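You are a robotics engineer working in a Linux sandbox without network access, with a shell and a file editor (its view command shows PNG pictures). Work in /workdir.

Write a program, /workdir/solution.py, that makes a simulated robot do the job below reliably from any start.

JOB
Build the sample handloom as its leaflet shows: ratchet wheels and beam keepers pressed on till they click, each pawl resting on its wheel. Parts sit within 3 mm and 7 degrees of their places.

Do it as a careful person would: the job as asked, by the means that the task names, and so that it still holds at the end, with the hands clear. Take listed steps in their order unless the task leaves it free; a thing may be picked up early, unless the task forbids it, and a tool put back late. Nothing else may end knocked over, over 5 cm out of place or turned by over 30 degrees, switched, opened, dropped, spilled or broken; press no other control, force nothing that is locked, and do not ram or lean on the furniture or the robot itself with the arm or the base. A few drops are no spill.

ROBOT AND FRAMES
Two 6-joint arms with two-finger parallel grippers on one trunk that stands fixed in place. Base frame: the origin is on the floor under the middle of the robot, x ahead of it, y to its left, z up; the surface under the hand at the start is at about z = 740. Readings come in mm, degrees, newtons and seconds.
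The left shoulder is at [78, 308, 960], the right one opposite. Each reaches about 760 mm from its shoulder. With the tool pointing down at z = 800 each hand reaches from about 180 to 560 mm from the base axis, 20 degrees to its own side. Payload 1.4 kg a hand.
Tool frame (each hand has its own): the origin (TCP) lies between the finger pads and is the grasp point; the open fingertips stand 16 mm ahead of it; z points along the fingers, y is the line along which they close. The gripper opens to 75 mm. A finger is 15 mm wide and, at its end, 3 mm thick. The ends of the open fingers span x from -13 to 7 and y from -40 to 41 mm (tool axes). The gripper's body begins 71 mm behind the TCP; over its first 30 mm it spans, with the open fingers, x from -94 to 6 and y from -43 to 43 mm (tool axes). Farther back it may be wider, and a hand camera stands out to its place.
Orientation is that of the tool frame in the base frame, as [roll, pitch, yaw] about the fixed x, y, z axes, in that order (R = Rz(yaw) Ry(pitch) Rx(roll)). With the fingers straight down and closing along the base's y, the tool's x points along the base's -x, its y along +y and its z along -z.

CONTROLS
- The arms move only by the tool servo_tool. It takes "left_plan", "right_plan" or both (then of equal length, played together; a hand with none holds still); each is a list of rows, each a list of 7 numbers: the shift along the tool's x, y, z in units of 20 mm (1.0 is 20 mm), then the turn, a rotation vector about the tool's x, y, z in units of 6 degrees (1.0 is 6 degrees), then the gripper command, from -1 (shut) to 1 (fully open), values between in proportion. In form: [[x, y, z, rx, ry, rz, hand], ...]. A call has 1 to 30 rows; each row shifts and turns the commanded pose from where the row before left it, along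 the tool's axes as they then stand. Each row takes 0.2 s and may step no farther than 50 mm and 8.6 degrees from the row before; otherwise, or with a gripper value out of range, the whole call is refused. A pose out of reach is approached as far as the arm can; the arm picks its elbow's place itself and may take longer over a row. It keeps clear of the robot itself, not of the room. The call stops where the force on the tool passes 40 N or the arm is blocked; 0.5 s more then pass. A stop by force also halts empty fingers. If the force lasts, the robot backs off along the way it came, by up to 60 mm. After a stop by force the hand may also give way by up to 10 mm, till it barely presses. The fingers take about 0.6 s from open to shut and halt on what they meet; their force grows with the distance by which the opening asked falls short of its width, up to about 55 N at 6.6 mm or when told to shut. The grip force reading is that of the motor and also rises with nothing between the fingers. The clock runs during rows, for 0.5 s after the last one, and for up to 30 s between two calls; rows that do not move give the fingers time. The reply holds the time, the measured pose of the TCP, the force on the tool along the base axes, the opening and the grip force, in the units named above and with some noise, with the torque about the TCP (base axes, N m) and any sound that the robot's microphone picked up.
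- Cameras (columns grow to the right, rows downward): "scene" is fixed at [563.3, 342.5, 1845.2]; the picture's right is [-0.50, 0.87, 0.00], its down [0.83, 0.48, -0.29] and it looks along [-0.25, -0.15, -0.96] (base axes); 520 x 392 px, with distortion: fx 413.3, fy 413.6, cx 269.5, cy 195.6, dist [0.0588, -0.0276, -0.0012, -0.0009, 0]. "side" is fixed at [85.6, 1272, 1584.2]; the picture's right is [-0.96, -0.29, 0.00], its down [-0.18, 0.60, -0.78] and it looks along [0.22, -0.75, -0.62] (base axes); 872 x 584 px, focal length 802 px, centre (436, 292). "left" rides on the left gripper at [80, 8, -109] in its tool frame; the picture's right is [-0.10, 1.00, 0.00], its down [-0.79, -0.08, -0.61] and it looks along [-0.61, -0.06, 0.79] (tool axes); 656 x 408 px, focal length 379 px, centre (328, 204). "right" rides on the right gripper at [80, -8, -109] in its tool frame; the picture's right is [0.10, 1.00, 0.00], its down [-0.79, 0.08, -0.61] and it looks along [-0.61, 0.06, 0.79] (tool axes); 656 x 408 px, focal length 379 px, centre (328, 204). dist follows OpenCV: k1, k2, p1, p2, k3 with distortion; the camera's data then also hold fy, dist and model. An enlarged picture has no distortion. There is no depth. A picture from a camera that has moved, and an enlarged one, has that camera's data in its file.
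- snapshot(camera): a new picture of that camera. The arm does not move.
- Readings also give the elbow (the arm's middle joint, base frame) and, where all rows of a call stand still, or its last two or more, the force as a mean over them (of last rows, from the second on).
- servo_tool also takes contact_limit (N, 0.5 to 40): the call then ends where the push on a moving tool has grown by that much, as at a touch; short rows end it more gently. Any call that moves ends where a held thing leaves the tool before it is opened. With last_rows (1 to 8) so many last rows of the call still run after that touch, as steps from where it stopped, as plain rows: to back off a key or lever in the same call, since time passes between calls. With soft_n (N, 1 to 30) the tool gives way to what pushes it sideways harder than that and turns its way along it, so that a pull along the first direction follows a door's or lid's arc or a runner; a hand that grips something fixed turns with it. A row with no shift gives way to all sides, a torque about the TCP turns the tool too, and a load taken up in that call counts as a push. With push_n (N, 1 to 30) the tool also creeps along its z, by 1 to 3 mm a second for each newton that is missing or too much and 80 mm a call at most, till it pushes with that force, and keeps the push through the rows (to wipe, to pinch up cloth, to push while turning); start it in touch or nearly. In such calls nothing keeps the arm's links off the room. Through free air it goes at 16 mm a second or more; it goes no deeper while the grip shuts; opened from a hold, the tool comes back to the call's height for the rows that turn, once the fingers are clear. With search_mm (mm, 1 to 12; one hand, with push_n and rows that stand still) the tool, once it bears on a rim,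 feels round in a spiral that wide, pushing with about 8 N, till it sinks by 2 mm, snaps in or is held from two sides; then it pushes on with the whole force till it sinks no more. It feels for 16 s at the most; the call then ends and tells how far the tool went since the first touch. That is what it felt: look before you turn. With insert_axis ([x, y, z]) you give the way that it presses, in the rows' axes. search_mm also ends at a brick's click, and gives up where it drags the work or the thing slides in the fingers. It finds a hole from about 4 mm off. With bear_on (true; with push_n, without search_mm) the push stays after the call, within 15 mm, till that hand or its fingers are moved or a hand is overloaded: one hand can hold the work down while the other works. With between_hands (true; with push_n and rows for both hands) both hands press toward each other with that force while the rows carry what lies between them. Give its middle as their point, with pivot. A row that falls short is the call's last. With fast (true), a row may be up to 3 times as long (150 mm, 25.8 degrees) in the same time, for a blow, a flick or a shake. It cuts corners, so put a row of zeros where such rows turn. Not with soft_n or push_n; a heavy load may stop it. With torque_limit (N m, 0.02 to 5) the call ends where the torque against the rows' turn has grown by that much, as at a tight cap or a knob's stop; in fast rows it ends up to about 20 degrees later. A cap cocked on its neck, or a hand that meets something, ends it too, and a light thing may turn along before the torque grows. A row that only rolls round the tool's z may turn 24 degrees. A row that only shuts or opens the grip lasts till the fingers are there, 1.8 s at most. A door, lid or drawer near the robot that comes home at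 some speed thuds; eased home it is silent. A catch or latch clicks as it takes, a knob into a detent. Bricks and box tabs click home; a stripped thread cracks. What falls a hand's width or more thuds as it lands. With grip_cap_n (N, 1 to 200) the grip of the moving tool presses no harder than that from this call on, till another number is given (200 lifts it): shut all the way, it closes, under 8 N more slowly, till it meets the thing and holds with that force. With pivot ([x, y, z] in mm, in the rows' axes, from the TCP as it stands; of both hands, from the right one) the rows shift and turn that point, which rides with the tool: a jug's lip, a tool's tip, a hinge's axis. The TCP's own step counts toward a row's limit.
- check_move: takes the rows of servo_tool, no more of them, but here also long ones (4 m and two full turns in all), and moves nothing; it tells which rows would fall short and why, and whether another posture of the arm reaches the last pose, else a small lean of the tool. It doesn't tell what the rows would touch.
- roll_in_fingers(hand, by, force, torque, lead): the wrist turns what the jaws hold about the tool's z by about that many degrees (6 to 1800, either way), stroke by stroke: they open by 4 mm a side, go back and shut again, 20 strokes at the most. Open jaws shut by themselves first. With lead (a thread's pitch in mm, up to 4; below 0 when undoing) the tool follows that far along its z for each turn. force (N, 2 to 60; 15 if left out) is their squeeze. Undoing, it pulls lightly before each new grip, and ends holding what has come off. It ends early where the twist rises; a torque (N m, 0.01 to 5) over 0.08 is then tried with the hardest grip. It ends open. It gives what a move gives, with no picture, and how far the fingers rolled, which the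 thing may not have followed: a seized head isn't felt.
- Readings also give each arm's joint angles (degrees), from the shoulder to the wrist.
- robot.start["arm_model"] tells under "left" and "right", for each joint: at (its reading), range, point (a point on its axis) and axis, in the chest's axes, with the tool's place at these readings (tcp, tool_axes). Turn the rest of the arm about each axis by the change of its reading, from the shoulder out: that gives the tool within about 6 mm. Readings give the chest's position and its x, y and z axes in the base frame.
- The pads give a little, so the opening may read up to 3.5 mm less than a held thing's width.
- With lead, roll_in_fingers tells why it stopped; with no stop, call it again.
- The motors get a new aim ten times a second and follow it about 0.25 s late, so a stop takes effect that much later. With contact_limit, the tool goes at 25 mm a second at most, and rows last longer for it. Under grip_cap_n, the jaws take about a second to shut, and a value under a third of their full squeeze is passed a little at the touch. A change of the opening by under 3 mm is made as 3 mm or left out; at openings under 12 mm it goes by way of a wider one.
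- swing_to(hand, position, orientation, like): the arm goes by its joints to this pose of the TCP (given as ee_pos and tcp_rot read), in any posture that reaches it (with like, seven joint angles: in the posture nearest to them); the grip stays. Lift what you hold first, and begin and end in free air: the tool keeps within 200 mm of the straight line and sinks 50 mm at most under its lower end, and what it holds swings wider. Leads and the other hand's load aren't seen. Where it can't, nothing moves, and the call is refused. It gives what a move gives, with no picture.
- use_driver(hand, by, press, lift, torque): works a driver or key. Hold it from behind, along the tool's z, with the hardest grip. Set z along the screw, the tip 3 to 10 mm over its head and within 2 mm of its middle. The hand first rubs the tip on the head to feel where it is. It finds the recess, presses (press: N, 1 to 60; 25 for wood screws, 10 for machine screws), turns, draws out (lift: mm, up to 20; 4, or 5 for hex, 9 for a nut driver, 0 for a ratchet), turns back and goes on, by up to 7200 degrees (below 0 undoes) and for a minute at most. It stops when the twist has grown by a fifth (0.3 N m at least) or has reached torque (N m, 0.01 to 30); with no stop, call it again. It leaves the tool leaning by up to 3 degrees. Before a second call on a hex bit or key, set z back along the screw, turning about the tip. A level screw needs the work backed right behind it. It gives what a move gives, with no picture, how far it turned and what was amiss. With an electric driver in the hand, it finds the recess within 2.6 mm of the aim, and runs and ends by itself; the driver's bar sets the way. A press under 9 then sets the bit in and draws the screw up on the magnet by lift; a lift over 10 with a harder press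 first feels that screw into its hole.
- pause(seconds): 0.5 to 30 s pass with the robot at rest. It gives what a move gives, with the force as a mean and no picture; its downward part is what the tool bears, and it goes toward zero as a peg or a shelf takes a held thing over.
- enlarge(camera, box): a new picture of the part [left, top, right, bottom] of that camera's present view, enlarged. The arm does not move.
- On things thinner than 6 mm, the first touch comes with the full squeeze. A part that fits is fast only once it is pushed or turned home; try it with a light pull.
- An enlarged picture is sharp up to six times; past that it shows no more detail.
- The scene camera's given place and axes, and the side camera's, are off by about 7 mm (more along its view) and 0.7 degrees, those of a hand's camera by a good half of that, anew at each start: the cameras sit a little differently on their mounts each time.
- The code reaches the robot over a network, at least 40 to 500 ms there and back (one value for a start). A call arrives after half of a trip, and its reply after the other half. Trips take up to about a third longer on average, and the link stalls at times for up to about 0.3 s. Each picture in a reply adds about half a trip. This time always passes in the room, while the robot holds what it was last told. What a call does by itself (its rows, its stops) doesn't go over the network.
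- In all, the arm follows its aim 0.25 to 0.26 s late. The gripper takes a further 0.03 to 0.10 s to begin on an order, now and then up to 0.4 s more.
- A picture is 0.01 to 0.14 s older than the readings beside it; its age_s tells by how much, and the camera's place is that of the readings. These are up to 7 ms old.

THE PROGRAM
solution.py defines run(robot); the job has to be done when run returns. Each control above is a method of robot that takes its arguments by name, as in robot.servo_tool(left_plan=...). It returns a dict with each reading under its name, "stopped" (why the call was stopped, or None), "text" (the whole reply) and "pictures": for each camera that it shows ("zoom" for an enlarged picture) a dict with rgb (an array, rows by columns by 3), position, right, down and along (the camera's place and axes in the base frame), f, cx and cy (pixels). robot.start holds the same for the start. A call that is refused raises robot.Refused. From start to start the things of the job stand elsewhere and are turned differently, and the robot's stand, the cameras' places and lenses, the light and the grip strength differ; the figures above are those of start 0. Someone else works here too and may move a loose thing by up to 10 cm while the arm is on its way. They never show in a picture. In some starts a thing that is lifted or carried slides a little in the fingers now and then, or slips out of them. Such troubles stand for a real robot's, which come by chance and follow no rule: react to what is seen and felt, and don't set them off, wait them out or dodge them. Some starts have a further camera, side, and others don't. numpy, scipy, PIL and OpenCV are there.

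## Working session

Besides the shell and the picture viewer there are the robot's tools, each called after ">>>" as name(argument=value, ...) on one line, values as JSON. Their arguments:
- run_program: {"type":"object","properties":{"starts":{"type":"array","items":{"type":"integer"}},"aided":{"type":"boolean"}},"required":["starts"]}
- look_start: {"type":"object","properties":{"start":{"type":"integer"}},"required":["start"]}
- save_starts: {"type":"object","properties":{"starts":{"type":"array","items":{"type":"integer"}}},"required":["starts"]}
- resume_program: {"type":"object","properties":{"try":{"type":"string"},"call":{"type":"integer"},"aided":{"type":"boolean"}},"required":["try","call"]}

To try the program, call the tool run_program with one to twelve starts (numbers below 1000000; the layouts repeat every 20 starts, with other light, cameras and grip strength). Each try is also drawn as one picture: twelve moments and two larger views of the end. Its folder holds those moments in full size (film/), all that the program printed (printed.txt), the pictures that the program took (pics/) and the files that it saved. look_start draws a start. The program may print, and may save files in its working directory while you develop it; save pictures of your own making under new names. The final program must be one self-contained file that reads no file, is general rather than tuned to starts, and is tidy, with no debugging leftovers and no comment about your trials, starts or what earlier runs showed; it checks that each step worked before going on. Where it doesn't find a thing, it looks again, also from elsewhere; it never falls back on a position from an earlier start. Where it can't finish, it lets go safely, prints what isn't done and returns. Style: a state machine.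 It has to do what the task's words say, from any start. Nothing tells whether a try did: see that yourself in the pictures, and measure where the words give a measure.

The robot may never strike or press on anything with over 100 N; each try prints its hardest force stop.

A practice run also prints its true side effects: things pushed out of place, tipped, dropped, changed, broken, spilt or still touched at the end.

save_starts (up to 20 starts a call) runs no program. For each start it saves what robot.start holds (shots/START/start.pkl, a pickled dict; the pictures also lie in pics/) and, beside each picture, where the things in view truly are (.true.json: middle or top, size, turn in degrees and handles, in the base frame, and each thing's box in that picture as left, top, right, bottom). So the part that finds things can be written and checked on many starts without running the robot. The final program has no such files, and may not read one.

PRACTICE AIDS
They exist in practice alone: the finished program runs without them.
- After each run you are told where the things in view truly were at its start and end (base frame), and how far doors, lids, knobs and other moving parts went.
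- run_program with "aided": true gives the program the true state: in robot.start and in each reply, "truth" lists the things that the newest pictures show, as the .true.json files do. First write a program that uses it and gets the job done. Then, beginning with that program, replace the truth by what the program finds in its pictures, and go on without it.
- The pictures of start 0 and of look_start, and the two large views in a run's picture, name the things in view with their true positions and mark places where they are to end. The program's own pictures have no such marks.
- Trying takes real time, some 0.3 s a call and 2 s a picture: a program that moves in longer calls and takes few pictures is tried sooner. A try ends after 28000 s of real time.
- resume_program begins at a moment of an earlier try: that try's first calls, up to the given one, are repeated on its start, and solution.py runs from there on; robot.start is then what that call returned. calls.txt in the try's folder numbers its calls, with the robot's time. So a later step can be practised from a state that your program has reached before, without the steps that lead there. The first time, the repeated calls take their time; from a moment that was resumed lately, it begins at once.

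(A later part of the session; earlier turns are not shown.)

```bash
cd /workdir; cat src/d_arm.py src/e_plan.py
```

```text
# ---------------------------------------------------------------- the arms

OPEN = 75.0
TIP = np.array([0, 0, 16.0])
WRIST = np.array([-44, 0, -166.3])
DOWN = np.diag([-1.0, 1, -1])
UPPER_ARM, FOREARM, WRIST_DROP = np.array([0, 0, 264.0]), np.array([-60, 0, 245.0]), np.array([0, 0, 74.0])
STIFFNESS = np.array([80, 80, 80, 12, 10, 10]) * 1000.0
LOWEST, HIGHEST = np.array([-120, -85, 22, -87, -85, -116]), np.array([120, 115, 170, 87, 85, 116])


def finger_shape(s):
    """In the tool's axes, with the pad on the plane y = 0."""
    def cut(back, thick):
        return [(x, s * y, 15.8 - back) for x in (6.1, -5.5 - 0.84 * back) for y in (0.04 * back - 0.4, thick)]
    cuts = [cut(0, 2.3), cut(28, 7.0), cut(52, 17.1), cut(72, 25.6)]
    lines = [(cuts[0][0], cuts[0][1]), (cuts[0][1], cuts[1][1]), (cuts[1][1], cuts[2][1]), (cut(8, 0)[2], cuts[2][2])]
    solids = [Solid(a + b, GREY, seen=False) for a, b in ((cuts[0], cuts[1]), (cuts[1], cuts[3]))]
    return Shape(solids + [box((-94, 6), (0, s * 26), (-71, -54), GREY, seen=False)],
                 lines=lines, spacing=1.5, fringe=1.0)


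def robot_shape(solids, berth=8.0):
    return Shape(solids, fringe=4.0, berth=berth, spacing=6)


FINGERS = mirrored(finger_shape)
PALM = robot_shape([box((-94, 6), (-43, 43), (-86, -60), ANY)], berth=3.0)
HAND = robot_shape([rod((-44, 0, 0), Z, (-200, -86), 30, ANY), box((-100, -70), (-22, 22), (-125, -86), ANY),
                    box((-14, 75), (-12, 12), (-131, -116), ANY), box((70, 106), (-22, 22), (-140, -103), ANY)], berth=6.0)
LINKS = [robot_shape([rod(ORIGIN, Z, (0, 295), 36, ANY)]),
         robot_shape([rod((-45, 0, 0), Z, (-30, 275), 44, ANY)]),
         robot_shape([box((-35, 35), (-40, 40), (-45, 32), ANY), rod((0, 0, -74), X, (20, 100), 34, ANY)])]
TRUNK = Shape([box((-70, 160), (-440, 440), (810, 860), ANY)], spacing=8, berth=5.0)
SHOULDERS = robot_shape([rod((-15, 0, 0), Z, (860, 1500), 30, ANY)]
                        + mirrored(lambda s: rod((65, s * 300, 0), Z, (860, 1000), 55, ANY)))


def frames(q):
    """For rows of joint angles: the poses of upper arm, forearm, wrist and tool, from the arm's foot."""
    T = np.tile(np.eye(4), (4, len(q), 1, 1))
    swing = turns(Z, q[:, 0])
    R = [swing @ turns(Y, pitch) for pitch in (q[:, 1], q[:, 1:3].sum(1), q[:, 1:4].sum(1) - 180)]
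    T[:, :, :3, :3] = R + [R[2] @ turns(X, q[:, 4]) @ turns(Z, q[:, 5]) @ DOWN]
    T[0, :, :3, 3] = swing @ (20 * X)
    for k, reach in enumerate((R[0] @ UPPER_ARM, R[1] @ FOREARM, -R[2] @ WRIST_DROP - T[3, :, :3, :3] @ WRIST)):
        T[k + 1, :, :3, 3] = T[k, :, :3, 3] + reach
    return T


def angles(T):
    """Joint angles for a stack of tool poses given from the arm's foot; nan where out of reach."""
    wrist = T[:, :3, 3] + T[:, :3, :3] @ WRIST
    swing = np.degrees(np.arctan2(wrist[:, 1], wrist[:, 0]))
    R = turns(Z, -swing) @ T[:, :3, :3] @ DOWN
    pitch, roll, spin = np.arctan2(R[:, 0, 2], R[:, 2, 2]), np.arcsin(-R[:, 1, 2].clip(-1, 1)), np.arctan2(*R[:, 1, :2].T)
    out = np.hypot(wrist[:, 0], wrist[:, 1]) - 20 + WRIST_DROP[2] * np.sin(pitch)
    up = wrist[:, 2] + WRIST_DROP[2] * np.cos(pitch)
    a, b = UPPER_ARM[2], np.linalg.norm(FOREARM)
    cosine = (out ** 2 + up ** 2 - a * a - b * b) / (2 * a * b)
    bend = np.arccos(np.where(np.abs(cosine) < 1, cosine, np.nan))
    shoulder = np.arctan2(out, up) - np.arctan2(b * np.sin(bend), a + b * np.cos(bend))
    elbow = bend + math.atan2(-FOREARM[0], FOREARM[2])
    return np.column_stack([swing, np.degrees([shoulder, elbow, pitch + math.pi - shoulder - elbow, roll, spin]).T])


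def strain(q):
    """Grows as joints near their stops; inf beyond them."""
    room = np.nan_to_num(np.minimum(q - LOWEST, HIGHEST - q), nan=-1)
    return np.where(room.min(-1) > 0, (np.maximum(1 - room / 22, 0) ** 2).sum(-1) * 4, np.inf)


def hand_pieces(tools, opening):
    """The two fingers, the palm and the rest of a hand, each with its poses for a stack of tool poses."""
    half = tools[:, :3, 1] * np.reshape(opening, (-1, 1)) / 2
    return [(FINGERS[0], shifted(tools, -half)), (FINGERS[1], shifted(tools, half)), (PALM, tools), (HAND, tools)]


def camera_pose(picture):
    u, _, vt = np.linalg.svd(np.array([picture['right'], picture['down'], picture['along']]).T)
    return pose(picture['position'], u @ vt)


class Arm:
    """One arm. All poses are true ones: the readings are put right by what its camera has seen."""

    # Sigmas of the joints' offsets in degrees, and of the foot's shift in mm and its lean in degrees.
    DOUBT = np.array([1.5, 1.5, 1.5, 3, 3, 3, 10, 10, 6, 0.4, 0.4])

    def __init__(self, robot, name):
        self.robot, self.name, self.side = robot, name, 1 if name == 'left' else -1
        self.nominal, self.parked = pose((60, self.side * 300, 960)), np.array([self.side * 95.0, -15, 105, 60, 0, 0])
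        self.errors, self.spread = np.zeros(11), np.diag(self.DOUBT ** 2)
        self.sightings, self.local = [], np.eye(4)
        self.load, self.grip, self.flush, self.width = None, None, None, 0.0
        self.asked, self.squeeze = OPEN, 200
        self.clicked = self.watching = False
        self.read(robot.start)
        self.aim = self.q
        self.mount = inv(self.tool) @ camera_pose(robot.start['pictures'][name])

    def read(self, reply):
        self.reply = reply
        R = Rotation.from_euler('xyz', reply[self.name + '_tcp_rot'], degrees=True).as_matrix()
        self.q = angles((inv(self.nominal) @ pose(reply[self.name + '_ee_pos'], R))[None])[0]
        self.opening = reply[self.name + '_opening']
        self.force = np.array(reply[self.name + '_contact_force'])
        heard = str(reply.get('heard'))
        self.clicked = (self.clicked or 'snap' in heard or 'click' in heard) and 'pop' not in heard
        self.carry()

    def carry(self):
        if self.load:
            self.load.T = self.tool @ self.grip

    def foot(self, errors):
        return self.nominal @ pose(errors[6:9], rot(np.radians([errors[9], errors[10], 0])))

    def links(self, q):
        return self.local @ self.foot(self.errors) @ frames(np.atleast_2d(q) + self.errors[:6])

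    def joints(self, T):
        """The readings at which the tool stands at a pose, or at each of a stack of poses."""
        q = angles((inv(self.local @ self.foot(self.errors)) @ T).reshape(-1, 4, 4)) - self.errors[:6]
        return q.reshape(T.shape[:-2] + (6,))

    @property
    def tool(self):
        return self.links(self.q)[3, 0]

    @property
    def aimed(self):
        return self.links(self.aim)[3, 0]

    def pieces(self, q, opening):
        """The arm's shapes, each with its poses for the rows of q: the hand's first, the upper arm last."""
        links = self.links(q)
        return hand_pieces(links[3], opening) + list(zip(LINKS, links))[::-1]

    def body(self, q=None, opening=None):
        pieces = self.pieces(self.q if q is None else q, self.opening if opening is None else opening)
        return [Thing(self.name + ' arm', shape, T[0]) for shape, T in pieces]

    def camera(self, q, errors):
        return self.foot(errors) @ frames(q[None] + errors[:6])[3, 0] @ self.mount

    def camera_doubt(self):
        """A root of the covariance of where the camera is, as a twist about the TCP."""
        here, pivot = inv(self.camera(self.q, self.errors)), self.tool[:3, 3]
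        J = np.array([untwist(self.camera(self.q, self.errors + 0.1 * e) @ here, pivot) * 10 for e in np.eye(11)]).T
        return np.linalg.cholesky(J @ self.spread @ J.T + np.diag(np.r_[[1.5] * 3, [0.005] * 3] ** 2))

    def learn(self, seen, covariance):
        """Takes in one more true pose of the camera, and solves for the arm's errors anew."""
        noise = covariance + np.diag(np.r_[[0.8] * 3, [0.003] * 3] ** 2)
        self.sightings.append((self.q, seen, self.tool[:3, 3], np.linalg.inv(np.linalg.cholesky(noise))))

        def misses(errors):
            return np.concatenate([weight @ untwist(T @ inv(self.camera(q, errors)), pivot)
                                   for q, T, pivot, weight in self.sightings] + [errors / self.DOUBT])
        best = least_squares(misses, self.errors, loss='soft_l1', f_scale=2.0, max_nfev=20)
        self.errors, self.spread = best.x, np.linalg.inv(best.jac.T @ best.jac)

    def play(self, qs):
        """Runs through rows of joint angles."""
        poses = frames(np.vstack([self.aim, qs]))[3]
        steps = np.linalg.inv(poses[:-1]) @ poses[1:]
        rows = np.column_stack([steps[:, :3, 3] / 20, np.degrees(rotvec(steps)) / 6,
                                np.full(len(steps), 2 * self.asked / OPEN - 1)])
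        for first in range(0, len(rows), 30):
            plan = {self.name + '_plan': rows[first:first + 30].tolist()}
            self.read(self.robot.servo_tool(**plan, grip_cap_n=self.squeeze))
            if self.reply['stopped']:
                self.aim = self.q
                raise Setback(f'the {self.name} arm was stopped: {self.reply["stopped"]}')
        self.aim = qs[-1]

    def slide(self, goal, step=12.0):
        """Moves the aim straight to goal; against something that holds it, the tool stays behind and presses."""
        qs = self.joints(line(self.aimed, goal, step))
        if not np.isfinite(qs).all():
            raise Setback('the way is out of reach')
        self.play(qs)

    def settle(self, goal, within=1.0, tries=4):
        """In free air: goes straight to goal, and trims away what the joints' friction leaves."""
        self.slide(goal)
        for _ in range(tries):
            distance, turned = apart(self.tool, goal)
            if distance < within and turned < 0.5 * within:
                break
            self.aim = self.joints(between(goal, self.tool, 0.7))
            self.slide(goal)

    def levers(self, point, q):
        """How a point that rides with the tool moves, in mm for a radian of each joint."""
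        tools = self.links(np.vstack([q, q + np.eye(6)]))[3]
        return np.degrees(apply(tools[1:], apply(inv(tools[0]), [point]))[:, 0] - point)

    def compliance(self, point):
        """How far such a point gives way, in mm for each newton."""
        levers = self.levers(point, self.q)
        return levers.T / STIFFNESS @ levers

    def strained(self, tool, pushes):
        """The aim with which the soft joints, held at the pose tool, push with some forces, each at its point."""
        q = self.joints(tool)
        if not np.isfinite(q).all():
            raise Setback('the way is out of reach')
        return q + sum(np.degrees(self.levers(point, q) @ force / STIFFNESS) for point, force in pushes)

    def bear(self, tool, pushes):
        goal = np.clip(self.strained(tool, pushes), LOWEST, HIGHEST)
        distance, turned = apart(self.aimed, self.links(goal)[3, 0])
        self.play(np.linspace(self.aim, goal, 2 + int(max(distance / 4, turned / 2)))[1:])

    def jaws(self, opening, squeeze=200):
        self.asked, self.squeeze = float(np.clip(opening, 0, OPEN)), squeeze
        self.play(np.tile(self.aim, (3 if squeeze == 200 else 6, 1)))

    def relax(self):
        """Takes the aim back to where the tool is, and forgets a load that is no longer between the fingers."""
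        self.bear(self.tool, [])
        self.jaws(self.asked, self.squeeze)
        if self.opening < self.width - 4:
            self.load = None

    def seize(self, goal, opening, width):
        """Brings the fingers to a pose and shuts them. Tells whether they met something of that width."""
        self.jaws(opening)
        self.settle(goal @ pose(-18 * Z), 1.5)
        self.settle(goal)
        self.jaws(0)
        return -5 < self.opening - width < 2.5

    def take(self, part, grip):
        self.load, self.grip, self.flush, self.width, part.holder = part, grip, grip, self.opening, None

    def let_go(self, opening):
        """Opens the fingers and draws them back."""
        self.load = None
        self.jaws(opening)
        self.slide(self.aimed @ pose(-45 * Z), step=8.0)
# ---------------------------------------------------------------- planning

class Setback(Exception):
    """A step did not work out; the text says how."""


def sunk(shape, points):
    """For each set of points in a shape's frame: how far the nearest lies outside it, if that is near."""
    outside = np.maximum(shape.low - points, points - shape.high).max(-1)
    least = np.maximum(outside.min(1), Obstacles.NEAR)
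    i, j = np.nonzero(outside < Obstacles.NEAR)
    if len(i):
        np.minimum.at(least, i, shape.depth(points[i, j]))
    return least


def gaps(shape, other, poses):
    """The room between two shapes, for each pose of the first in the frame of the other."""
    return np.minimum(sunk(other, apply(poses, shape.probes)), sunk(shape, apply(np.linalg.inv(poses), other.probes)))


class Obstacles:
    """Things that stand still while something moves."""

    NEAR = 32.0

    def __init__(self, things):
        self.shapes = [t.shape for t in things]
        self.into = np.array([inv(t.T) for t in things])
        self.middles = np.array([apply(t.T, t.shape.middle) for t in things])
        self.lows, self.highs, self.reaches, self.berths = (
            np.array([getattr(s, a) for s in self.shapes]) for a in ('low', 'high', 'reach', 'berth'))

    def room(self, pieces, most=16.0):
        """For each row of the pieces' poses: the least room, less the berths, and at most most."""
        room = np.full(len(pieces[0][1]), most)
        for shape, poses in pieces:
            corners = apply(poses, list(itertools.product(*zip(shape.low, shape.high))))
            local = apply(self.into, corners.reshape(-1, 3)).reshape(len(self.shapes), -1, 8, 3)
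            theirs = apply(np.linalg.inv(poses), self.middles)
            far = np.maximum(np.maximum(self.lows[:, None] - local.max(2), local.min(2) - self.highs[:, None]).max(-1),
                             (np.maximum(shape.low - theirs, theirs - shape.high).max(-1) - self.reaches).T)
            berths = self.berths + shape.berth
            for k in np.argsort(far.min(1)):
                rows = np.flatnonzero(far[k] - berths[k] < np.where(room > -3, room, -np.inf))
                if len(rows):
                    room[rows] = np.minimum(room[rows], gaps(shape, self.shapes[k], self.into[k] @ poses[rows]) - berths[k])
        return room


class Mover:
    """An arm with its opening and its load, among obstacles. The robot itself guards its trunk by the readings."""

    GUARDED = Obstacles([Thing('trunk', TRUNK, pose())])

    def __init__(self, arm, things, opening, load=None, grip=None):
        self.arm, self.opening, self.load, self.grip = arm, opening, load, grip
        self.obstacles = Obstacles([t for t in things if t is not load])

    @classmethod
    def guard(cls, arm, qs, opening, most=16.0):
        return cls.GUARDED.room(hand_pieces(arm.nominal @ frames(np.asarray(qs))[3], opening), most + 3) - 3

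    def room(self, qs, most=16.0):
        pieces = self.arm.pieces(qs, self.opening)
        loaded = [(self.load.shape, pieces[2][1] @ self.grip)] if self.load else []
        room = np.minimum(self.obstacles.room(pieces[:-2] + loaded, most), self.guard(self.arm, qs, self.opening, most))
        return np.minimum(room, self.obstacles.room([(s, T @ pose(90 * Z)) for s, T in pieces[-2:-1]], most))

    def steps(self, a, b, step, degrees):
        """Rows from a to b by the joints, without a."""
        fine = np.linspace(a, b, 9)
        tools = frames(fine)[3]
        way = np.linalg.norm(np.diff(tools[:, :3, 3], axis=0), axis=1).max()
        turned = max(angle(A.T @ B) for A, B in zip(tools[:-1, :3, :3], tools[1:, :3, :3]))
        return np.linspace(a, b, 1 + max(1, math.ceil(8 * max(way / step, turned / degrees))))[1:]

    def route(self, start, goal):
        """Corners of a free way between two sets of joint angles."""
        ends = self.room([start, goal])

        def free(a, b):
            qs = self.steps(a, b, 18, 5)
            away = np.minimum(*(np.abs(qs - end).max(1) + 2 * room for end, room in zip((start, goal), ends)))
            needed = np.minimum(away / 2 - 1.5, 12)
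            return all((self.room(qs[part], 12.5) > needed[part]).all()
                       for part in (slice(len(qs) // 2, None, 5), slice(None)))

        if free(start, goal):
            return [start, goal]
        rng, trees = np.random.default_rng(1), ([[start]], [[goal]])
        for turn_number in range(400):
            grown, other = trees[turn_number % 2], trees[1 - turn_number % 2]
            branch = grown[rng.integers(len(grown)) if turn_number > 12 else 0]
            q = branch[-1] + rng.uniform(0, 0.5) * (other[0][0] - branch[-1]) + rng.normal(size=6) * min(2 + turn_number / 3, 20)
            q = np.clip(q + rng.uniform(0, 1) * np.array([0, -26, -6, 14, 0, 0]), LOWEST, HIGHEST)
            if self.room([q])[0] > 8 and free(branch[-1], q):
                grown.append(branch + [q])
                nearest = min(other, key=lambda b: np.abs(b[-1] - q).sum())
                if free(q, nearest[-1]):
                    corners = grown[-1] + nearest[::-1]
                    return self.straightened(corners if corners[0] is start else corners[::-1], free)
        raise Setback('no free way for the arm')

    @staticmethod
    def straightened(corners, free):
        kept, at = corners[:1], 0
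        while at < len(corners) - 1:
            at = next(k for k in range(len(corners) - 1, at, -1) if k == at + 1 or free(corners[at], corners[k]))
            kept.append(corners[at])
        return kept

    def rows(self, start, goal):
        corners = self.route(start, goal)
        pace = (30, 6) if self.load else (42, 7.5)
        return np.vstack([self.steps(a, b, *pace) for a, b in zip(corners, corners[1:])])
```

```bash
cd /workdir; cat src/f_loom.py
```

```text
# ---------------------------------------------------------------- the loom

U, V = 0, 1


class Fitting:
    """How a kind of part goes home, along way in the base's frame. U and V are the two directions across that way.

    The part leads with a point nose mm ahead of its origin. rims tells with how many mm to go it can land on
    something, and in which directions it is then to be swept. In each direction it comes leaning by slant degrees
    and aside mm from its middle, and its guides may give way by give mm. For the last short mm there is no room
    for the fingers to open."""

    def __init__(self, nose, rims, slant, aside, give=(0, 0), way=-Z, short=0.0, clicks=False):
        self.nose, self.rims, self.way, self.short, self.clicks = nose, rims, way, short, clicks
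        self.slant, self.aside, self.give = (np.array(pair, float) for pair in (slant, aside, give))
        self.levels = np.array([max((left for left, axes in rims.items() if axis in axes), default=0) for axis in (U, V)])
        self.entry = max(rims) + 2


FITTINGS = {
    'side': Fitting(0, {14: (V, U), 7: (U,)}, (1, 12), (3, 4), (4, 0)),
    'post': Fitting(0, {17: (V, U)}, (8, 8), (4, 4)),
    'rail': Fitting(-18, {36: (V,), 18: (U,)}, (12, 0), (3.5, 0), (0, 4)),
    'beam': Fitting(0, {41: (V,), 30: (U,)}, (0, 0), (0, 0), (0, 3)),
    'wheel': Fitting(7, {17: (V,)}, (0, -12), (0, 3), way=Y, short=9, clicks=True),
    'keeper': Fitting(17, {17: (U,)}, (12, 0), (4, 0), clicks=True),
    'pawl': Fitting(5, {16: (V,)}, (0, -12), (0, 3), way=Y, short=7),
    'heddle': Fitting(0, {74: (U,), 67: (V, U)}, (10, 3.5), (3.5, 3), (4, 4)),
    'shuttle': Fitting(5, {8: (U,)}, (8, 0), (4, 0), (2, 4)),
}


# How loosely the parts sit in the loom: sigmas of their shift in mm and their turn in degrees, in the base's axes.
PLAY = {'side': ((0.3, 0.4, 0), (1.5, 0, 0)), 'post': ((0.3, 0.3, 0), (0.8, 0.8, 0)), 'rail': ((0.4, 0.8, 0), 0),
        'beam': ((0.3, 1.8, 0), 0), 'wheel': ((0, 2, 0), (0, 6, 0)), 'keeper': ((0, 1, 0), 0),
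        'pawl': ((0, 1.5, 0), (0, 3, 0)), 'heddle': ((1, 1, 0), 0), 'shuttle': ((1, 1, 0), 0)}


class Place:
    """Where a part belongs, in the base's frame. It is put in at T, from where it settles at home."""

    def __init__(self, kind, home, T=None):
        self.kind, self.home, self.fitting = kind, home, FITTINGS[kind.split()[-1]]
        self.T = home if T is None else T
        self.settling = home @ inv(self.T)
        self.part, self.done = None, False

    def holds(self, T):
        """Tells whether the part, at the pose T in the base's frame, sits here."""
        shape, off = SHAPES[self.kind], inv(self.home) @ T
        return np.linalg.norm(apply(off, shape.middle) - shape.middle) < 3.5 and shape.depth(apply(off, shape.corners)).max() < 5.5


def pawl_place(s):
    """A pawl goes on raised over its wheel, and with its hub ahead, since a finger is in the way of its tip."""
    return Place('pawl', flat(s * 42, -100, 69.5, 90 - 90 * s) @ spun(X, 90) @ spun(Z, -3),
                 flat(s * 42, -99, 69.5, 90 - 93 * s) @ spun(X, 90) @ spun(Z, 5))


def leaflet_steps():
    return [
        [Place('plain side', flat(0, 85, -14)), Place('pinned side', flat(0, -85, -14))],
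        [Place('post', flat(0, 64, -17, 180)), Place('post', flat(0, -64, -17))]
        + mirrored(lambda s: Place('rail', flat(s * 128, 0, 30, 90))),
        [Place('cloth beam', flat(-85, 0, 40.6, 90)), Place('warp beam', flat(85, 0, 40.6, 90))],
        mirrored(lambda s: Place('wheel', pose((s * 85, -100, 40.6)) @ spun(X, 90)))
        + [Place('keeper', flat(s * 85, t * 85, 66)) for t in (-1, 1) for s in (-1, 1)],
        mirrored(pawl_place) + [Place('heddle', flat(0, 0, 23, 90)), Place('shuttle', flat(-35, 0, 88, 90))]]


class Hold:
    """A family of grips: the fingertips at one of the tips, closing along across, and pointing along towards
    after a lean about across. They open by gap a side, and only a hold that fits is used to put a part in."""

    def __init__(self, tips, across, towards, width, leans=range(-60, 61, 10), gap=7.0, fits=True, cost=0.0):
        self.width, self.gap, self.fits = width, gap, fits
        self.tools, self.costs = [], []
        for (rank, tip), lean, y in itertools.product(enumerate(tips), leans, (across, -across)):
            z = turn(across, lean) @ towards
            self.tools.append(pose(tip - TIP[2] * z, np.column_stack([np.cross(y, z), y, z])))
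            self.costs.append(cost + 0.3 * rank + (lean / 70) ** 2)


class Kind:
    """The grips of a kind of part as tool poses in its frame, and the turns that leave it as it was."""

    def __init__(self, name, holds, alike):
        self.shape, self.alike = SHAPES[name], np.array(alike)
        rows = [(T, cost, h.width, h.gap, h.fits) for h in holds for T, cost in zip(h.tools, h.costs)]
        tools, costs, widths, gaps, fits = (np.array(column) for column in zip(*rows))
        alone = Obstacles([Thing(name, self.shape, pose())])
        free = alone.room(hand_pieces(tools, widths + 2 * gaps)) > 1.5
        self.tools = (self.alike[:, None] @ tools[free]).reshape(-1, 4, 4)
        self.costs, self.widths, self.gaps, self.fits = (np.tile(a[free], len(alike)) for a in (costs, widths, gaps, fits))
        self.openings = self.widths + 2 * self.gaps


@functools.cache
def kind_of(name):
    same, half_turn = [pose()], [pose(), spun(Z, 180)]
    if name == 'base':
        return Kind(name, [Hold([(x, 98.25, -10) for x in (0, 50, -50, 100, -100)], Y, -Z, 13.5, (-20, 0, 20), 4.0)], half_turn)
    if name.endswith('side'):
        fallen = mirrored(lambda s: Hold([(x, 3 * s, 73) for x in (-107, 107)], X, s * Y, 30.8, (-20, 0, 20), 3.5, False))
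        return Kind(name, [Hold([(0, 0, 77), (12, 0, 77), (-12, 0, 77)], Y, -Z, 12)] + fallen, same)
    if name.endswith('beam'):
        tips = [(x, 0, -7) for x in (0, 20, -20, 40, -40)]
        return Kind(name, [Hold(tips, Y, -Z, 34 if name == 'cloth beam' else 40, range(-60, 61, 15), gap=5.0)],
                    [spun(X, a) for a in range(0, 360, 20)])
    if name == 'rail':
        return Kind(name, [Hold([(x, 0, 24) for x in (0, 25, -25)], Y, -Z, 10),
                           Hold([(x, 2.5, 22) for x in (55, -55)], Z, Y, 44, (-30, 0, 30), 5.0, False)], half_turn)
    if name == 'post':
        return Kind(name, [Hold([(0, 0, 88), (0, 0, 96)], X, -Z, 24),
                           Hold([(0, 0, 40)], X, -Z, 24, (-90, -70, 70, 90), fits=False),
                           Hold([(0, 0, 30)], Y, -Z, 20, (-90, -70, 70, 90), fits=False)], same)
    if name == 'heddle':
        return Kind(name, [Hold([(x, 0, 72) for x in (0, 25, -25)], Y, -Z, 10)], half_turn)
    if name == 'shuttle':
        return Kind(name, [Hold([(x, 0, -4) for x in (0, 20, -20, 40, -40)], Y, -Z, 27, gap=5.0),
                           Hold([(x, 0, 0) for x in (75, -75)], Z, Y, 10, (-30, 0, 30), fits=False)],
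                    half_turn + [T @ spun(X, 180) for T in half_turn])
    if name == 'keeper':
        wide = range(-90, 91, 15)
        return Kind(name, [Hold([(0, 0, 2.5), (0, 0, 5), (8, 0, 4), (11, 0, 4)], Y, -Z, 15, wide, gap=5.0),
                           Hold([(0, 0, 2.5), (0, 0, 5), (0, 3, 6), (0, -3, 6)], X, -Z, 30, wide, gap=4.0, cost=0.3),
                           Hold([(0, y, -10) for y in (3, -3)], X, -Z, 12, range(90, 271, 30), 5.0, False),
                           Hold([(0, 0, -8)], Y, -Z, 12, range(90, 271, 30), 5.0, False),
                           Hold([(x, y, -2.5) for x in (-3, 0, 3) for y in (-3, 1)], Z, -Y, 29, range(-90, 91, 10), 4.0, False)], half_turn)
    if name == 'wheel':
        return Kind(name, [Hold([(0, 0, -4)], Y, -Z, 44, (-40, -20, 0, 20, 40), gap=5.0, fits=False),
                           Hold([(10, 0, 0)], Z, -X, 14, (0,), gap=4.0)],
                    [spun(Z, a) @ spun(X, b) for a in np.arange(0, 360, 22.5) for b in (0, 180)])
    return Kind(name, [Hold([(0, 0, -2.5)], Y, -Z, 18, (-40, -20, 0, 20, 40), gap=5.0, fits=False),
                       Hold([(34, -3, 0)], Z, -Y, 10, gap=4.0)], [pose(), spun(X, 180)])


def upright(up):
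    return Rotation.align_vectors([Z], [unit(up)])[0].as_matrix()


def lying(shape, R):
    return pose(-(shape.corners @ R[2]).min() * Z, R)


def rests_of(name):
    """The poses in which a part can lie on the level z = 0; in the first it is safe to put it down."""
    ups = {'post': (Z, X, -X, Y, -Y), 'keeper': (Z, Y, -Z, (0.88, 0, 0.47)), 'rail': (Z, Y), 'heddle': (Z, Y),
           'plain side': (Z, Y, -Y), 'pinned side': (Z, -Y, (0, 0.97, 0.23)), 'pawl': (Z, (-0.08, 1, 0))}.get(name, [Z])
    return [lying(SHAPES[name], upright(up)) for up in ups]


def attitudes(name, tilted):
    """The ways in which a part may lie turned: at rest on a level, or leaning on something as well."""
    shape, rests = SHAPES[name], [T[:3, :3] for T in rests_of(name)]
    if tilted:
        ups = [turn(Z, 137.5 * k) @ turn(Y, math.degrees(math.acos(1 - (k + 0.5) / 20))) @ Z for k in range(40)]
        rests += [upright(up / np.maximum(shape.high - shape.low, 40) ** 0.75) for up in ups]
    return np.vstack([turns(Z, np.arange(0, 360, np.clip(400 / shape.reach, 4, 12))) @ R for R in rests])


class Leg:
    """One hand's share in moving a part: its grip, the part's pose at the end, and what happens there."""

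    PLACE, PASS, PUT_DOWN, PUT_BACK = 'place', 'pass', 'put down', 'put back'

    def __init__(self, arm, tool, width, gap, fits, end=None, ending=None):
        self.arm, self.tool, self.width, self.gap, self.fits = arm, tool, width, gap, fits
        self.opening, self.end, self.ending = width + 2 * gap, end, ending

    def until(self, end, ending):
        return Leg(self.arm, self.tool, self.width, self.gap, self.fits, end, ending)


class Planner:
    """Finds the legs that take a part to its place: directly, from hand to hand, or by way of a put-down."""

    BACK, LIFT, STAND_OFF = 45.0, 45.0, 20.0
    PASSING, RESTING, FREEING = 5.0, 7.0, 50.0

    def __init__(self, arms, things, part, place, base, whim=0):
        """After setbacks, a whim above 0 makes it try other grips."""
        self.arms, self.part, self.kind = arms, part, kind_of(part.name)
        self.costs = self.kind.costs + np.random.default_rng(whim).uniform(0, min(whim, 3), len(self.kind.costs))
        self.things = [t for t in things if t is not part]
        way, short = base[:3, :3] @ place.fitting.way, place.fitting.short
        self.goals = base @ place.T @ self.kind.alike
        self.short, self.out = -way * short, -way * (place.fitting.entry + self.STAND_OFF - short)
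        fits, count = self.kind.fits, len(self.kind.tools)
        self.last_costs = {arm: np.full(count, np.inf) for arm in arms}
        self.last_ends = {arm: np.zeros((count, 4, 4)) for arm in arms}
        for arm in arms:
            self.last_costs[arm][fits], self.last_ends[arm][fits] = self.placing(
                arm, self.kind.tools[fits], self.kind.openings[fits])

    def picking(self, arm, T, costs=0.0):
        """For each grip, the cost of picking the part up from the pose T, on top of the given costs."""
        costs, kind = costs + self.costs, self.kind
        ks = np.isfinite(costs)
        costs[ks] += working(arm, self.things, T @ kind.tools[ks], kind.openings[ks], self.LIFT * Z, 300)
        return costs

    def placing(self, arm, tools, openings):
        """For each of some grips: the cost of putting the part in with it, and the part's pose then."""
        every = (shifted(self.goals, self.short) @ tools[:, None]).reshape(-1, 4, 4)
        _, first, back = np.unique((every.reshape(-1, 16) @ np.sqrt(np.arange(16))).round(4), True, True)
        cost = working(arm, self.things, every[first], np.repeat(openings, len(self.goals))[first], self.out)
        cost = cost[back].reshape(len(tools), -1)
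        return cost.min(1), self.goals[cost.argmin(1)]

    def leg(self, arm, k):
        kind = self.kind
        return Leg(arm, kind.tools[k], kind.widths[k], kind.gaps[k], kind.fits[k], self.last_ends[arm][k], Leg.PLACE)

    def plan(self, held=None):
        """The cost and the legs, beginning with the leg held if the part is in a hand already."""
        if held:
            cost, end = self.placing(held.arm, held.tool[None], np.array([held.opening]))
            firsts, plans = [(0.0, held)], [(cost[0] if held.fits else np.inf, [held.until(end[0], Leg.PLACE)])]
        else:
            firsts, plans = [], []
            for arm in self.arms:
                costs = self.picking(arm, self.part.T)
                firsts += [(costs[k], self.leg(arm, k)) for k in np.argsort(costs)[:25] if np.isfinite(costs[k])]
                costs = costs + self.last_costs[arm]
                plans.append((costs.min(), [self.leg(arm, costs.argmin())]))
        placeable = any(np.isfinite(costs).any() for costs in self.last_costs.values())
        for planning in (self.passing, self.resting, self.freeing) if placeable else ():
            plans += planning(firsts, min(cost for cost, _ in plans))
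        cost, legs = min(plans, key=lambda plan: plan[0])
        return cost, legs if np.isfinite(cost) else []

    def passing(self, firsts, limit):
        pairs, plans = [], []
        for cost, leg in firsts:
            taker = next(a for a in self.arms if a is not leg.arm)
            costs = cost + self.PASSING + self.costs + self.last_costs[taker]
            ks = np.argsort(costs)[:min(200, (costs < limit).sum())]
            if len(ks):
                costs = costs[ks] + cramped(self.between_hands(leg, ks) - 1)
                pairs += [(costs[i], leg, self.leg(taker, ks[i])) for i in np.argsort(costs)[:5]]
        for cost, giving, taking in sorted(pairs, key=lambda pair: pair[0])[:40]:
            if cost + 0.5 < limit:
                effort, end = self.meeting(giving, taking)
                plans.append((cost + effort, [giving.until(end, Leg.PASS), taking]))
                limit = min(limit, cost + effort)
        return plans

    def between_hands(self, leg, ks):
        """The room between the hand of a leg and hands with the grips ks, either of them open."""
        kind, rooms = self.kind, []
        for mine, theirs in ((leg.width, kind.openings), (leg.opening, kind.widths)):
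            hand = [Thing('hand', shape, T[0]) for shape, T in hand_pieces(leg.tool[None], mine)]
            rooms.append(Obstacles(hand).room(hand_pieces(kind.tools[ks], theirs[ks]), 8.0))
        return np.minimum(*rooms)

    def meeting(self, giving, taking):
        """The cost of the best pose at which to pass the part on, and that pose."""
        poses = meeting_poses()
        qs = [[leg.arm.joints(poses @ leg.tool @ pose(-back * Z)) for back in (0, self.BACK)] for leg in (giving, taking)]
        cost = sum(strain(q) + (q[:, 3:] ** 2).sum(1) / 12000 for pair in qs for q in pair) / 2
        for k in np.argsort(cost)[:min(8, np.isfinite(cost).sum())]:
            giver, taker = giving.arm.body(qs[0][0][k], giving.opening), taking.arm.pieces(qs[1][0][k], taking.opening)
            rooms = [Obstacles(giver).room(taker[4:]), Obstacles(giver[4:]).room(taker[:4]),
                     Mover(giving.arm, self.things, giving.opening, self.part, inv(giving.tool)).room([qs[0][0][k]]),
                     Mover(taking.arm, self.things, taking.opening).room([qs[1][0][k]])]
            if min(rooms) > 12:
                return cost[k], poses[k]
        return np.inf, None

    def spots(self, rest, count):
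        """Poses in which the part can be left on a tray or on the base, lying as it does in the pose rest."""
        rng, shape = np.random.default_rng(0), self.kind.shape
        floors = [t.T @ pose(rng.uniform(t.shape.low, t.shape.high) * (1, 1, 0) + FLOORS[t.name] * Z)
                  for t in self.things if t.name in FLOORS for _ in range(count)]
        spots = np.array([T @ spun(Z, rng.uniform(0, 360)) @ rest @ self.kind.alike[rng.integers(len(self.kind.alike))]
                          for T in floors])
        under = apply(spots, shape.corners[np.argsort(shape.corners[:, 0])[::1 + len(shape.corners) // 16]])
        under[:, :, 2] = under[:, :, 2].min(1, keepdims=True) - 3
        borne = [t.shape.depth(apply(inv(t.T), under.reshape(-1, 3))) < 0 for t in self.things if t.name in FLOORS]
        free = Obstacles(self.things).room([(shape, shifted(spots, 8 * Z))], 8.0) > 7.5
        return spots[free & np.any(borne, 0).reshape(len(spots), -1).all(1)]

    def resting(self, firsts, limit):
        if not firsts or limit < self.RESTING + 2:
            return []
        spots, plans = self.spots(rests_of(self.part.name)[0], 500), []
        if not len(spots):
            return []

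        def rough(arm, tools, costs):
            at = (spots[:, None] @ tools).reshape(-1, 4, 4)
            return (strain(arm.joints(at)) + 2.5 * (1 + at[:, 2, 2])).reshape(len(spots), -1).T + costs[:, None]
        lasts = {arm: np.argsort(costs + self.costs)[:60] for arm, costs in self.last_costs.items()}
        putting = np.vstack([rough(leg.arm, leg.tool[None], np.array([cost])) for cost, leg in firsts])
        taking = np.vstack([rough(arm, self.kind.tools[ks], self.last_costs[arm][ks]) for arm, ks in lasts.items()])
        total = putting.min(0) + taking.min(0)
        for k in np.argsort(total)[:min(10, np.isfinite(total).sum())]:
            options = [firsts[i] for i in np.argsort(putting[:, k])[:3]]
            costs = [cost + working(leg.arm, self.things, (spots[k] @ leg.tool)[None], np.array([leg.opening]), self.LIFT * Z)[0]
                     for cost, leg in options]
            cost = min(costs) + min(self.picking(arm, spots[k], self.last_costs[arm]).min() for arm in self.arms)
            plans.append((cost + self.RESTING, [options[np.argmin(costs)][1].until(spots[k], Leg.PUT_DOWN)]))
        return plans

    def freeing(self, firsts, limit):
        """As a last resort the part is only put down where there are more ways to take it."""
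        plans = []
        for rest in rests_of(self.part.name) if np.isinf(limit) else []:
            spots = self.spots(rest, 200)
            for cost, leg in sorted(firsts, key=lambda first: first[0])[:3]:
                costs = cost + working(leg.arm, self.things, spots @ leg.tool, np.full(len(spots), leg.opening), self.LIFT * Z)
                for k in np.argsort(costs)[:min(3, np.isfinite(costs).sum())]:
                    ways = sum(np.isfinite(self.picking(arm, spots[k])).sum() for arm in self.arms)
                    plans.append((self.FREEING + costs[k] + 200 / (ways + 1), [leg.until(spots[k], Leg.PUT_DOWN)]))
            if plans:
                break
        return plans


def working(arm, things, tools, openings, away, most=150):
    """What it costs to work at each of some tool poses, to come along the fingers and to leave by away."""
    qs = [arm.joints(T) for T in (tools, tools @ pose(-Planner.BACK * Z), shifted(tools, away))]
    cost = sum(strain(q) for q in qs) / 3 + 2.5 * (1 + tools[:, 2, 2])
    rows = np.argsort(cost)[:min(most, np.isfinite(cost).sum())]
    total = np.full(len(cost), np.inf)
    if len(rows):
        room = Mover(arm, things, np.tile(openings[rows], 3)).room(np.vstack([q[rows] for q in qs]), 8.0)
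        total[rows] = cost[rows] + cramped(room.reshape(3, -1).min(0))
    return total


def cramped(room):
    """What it costs to work with so little room."""
    return np.where(room > 0.8, 4 / np.maximum(room, 0.8) - 0.5, np.inf)


@functools.cache
def meeting_poses(count=5000):
    poses = np.tile(np.eye(4), (count, 1, 1))
    poses[:, :3, :3] = Rotation.random(count, 0).as_matrix()
    poses[:, :3, 3] = np.random.default_rng(0).uniform((330, -90, 930), (470, 90, 1020), (count, 3))
    return poses
```

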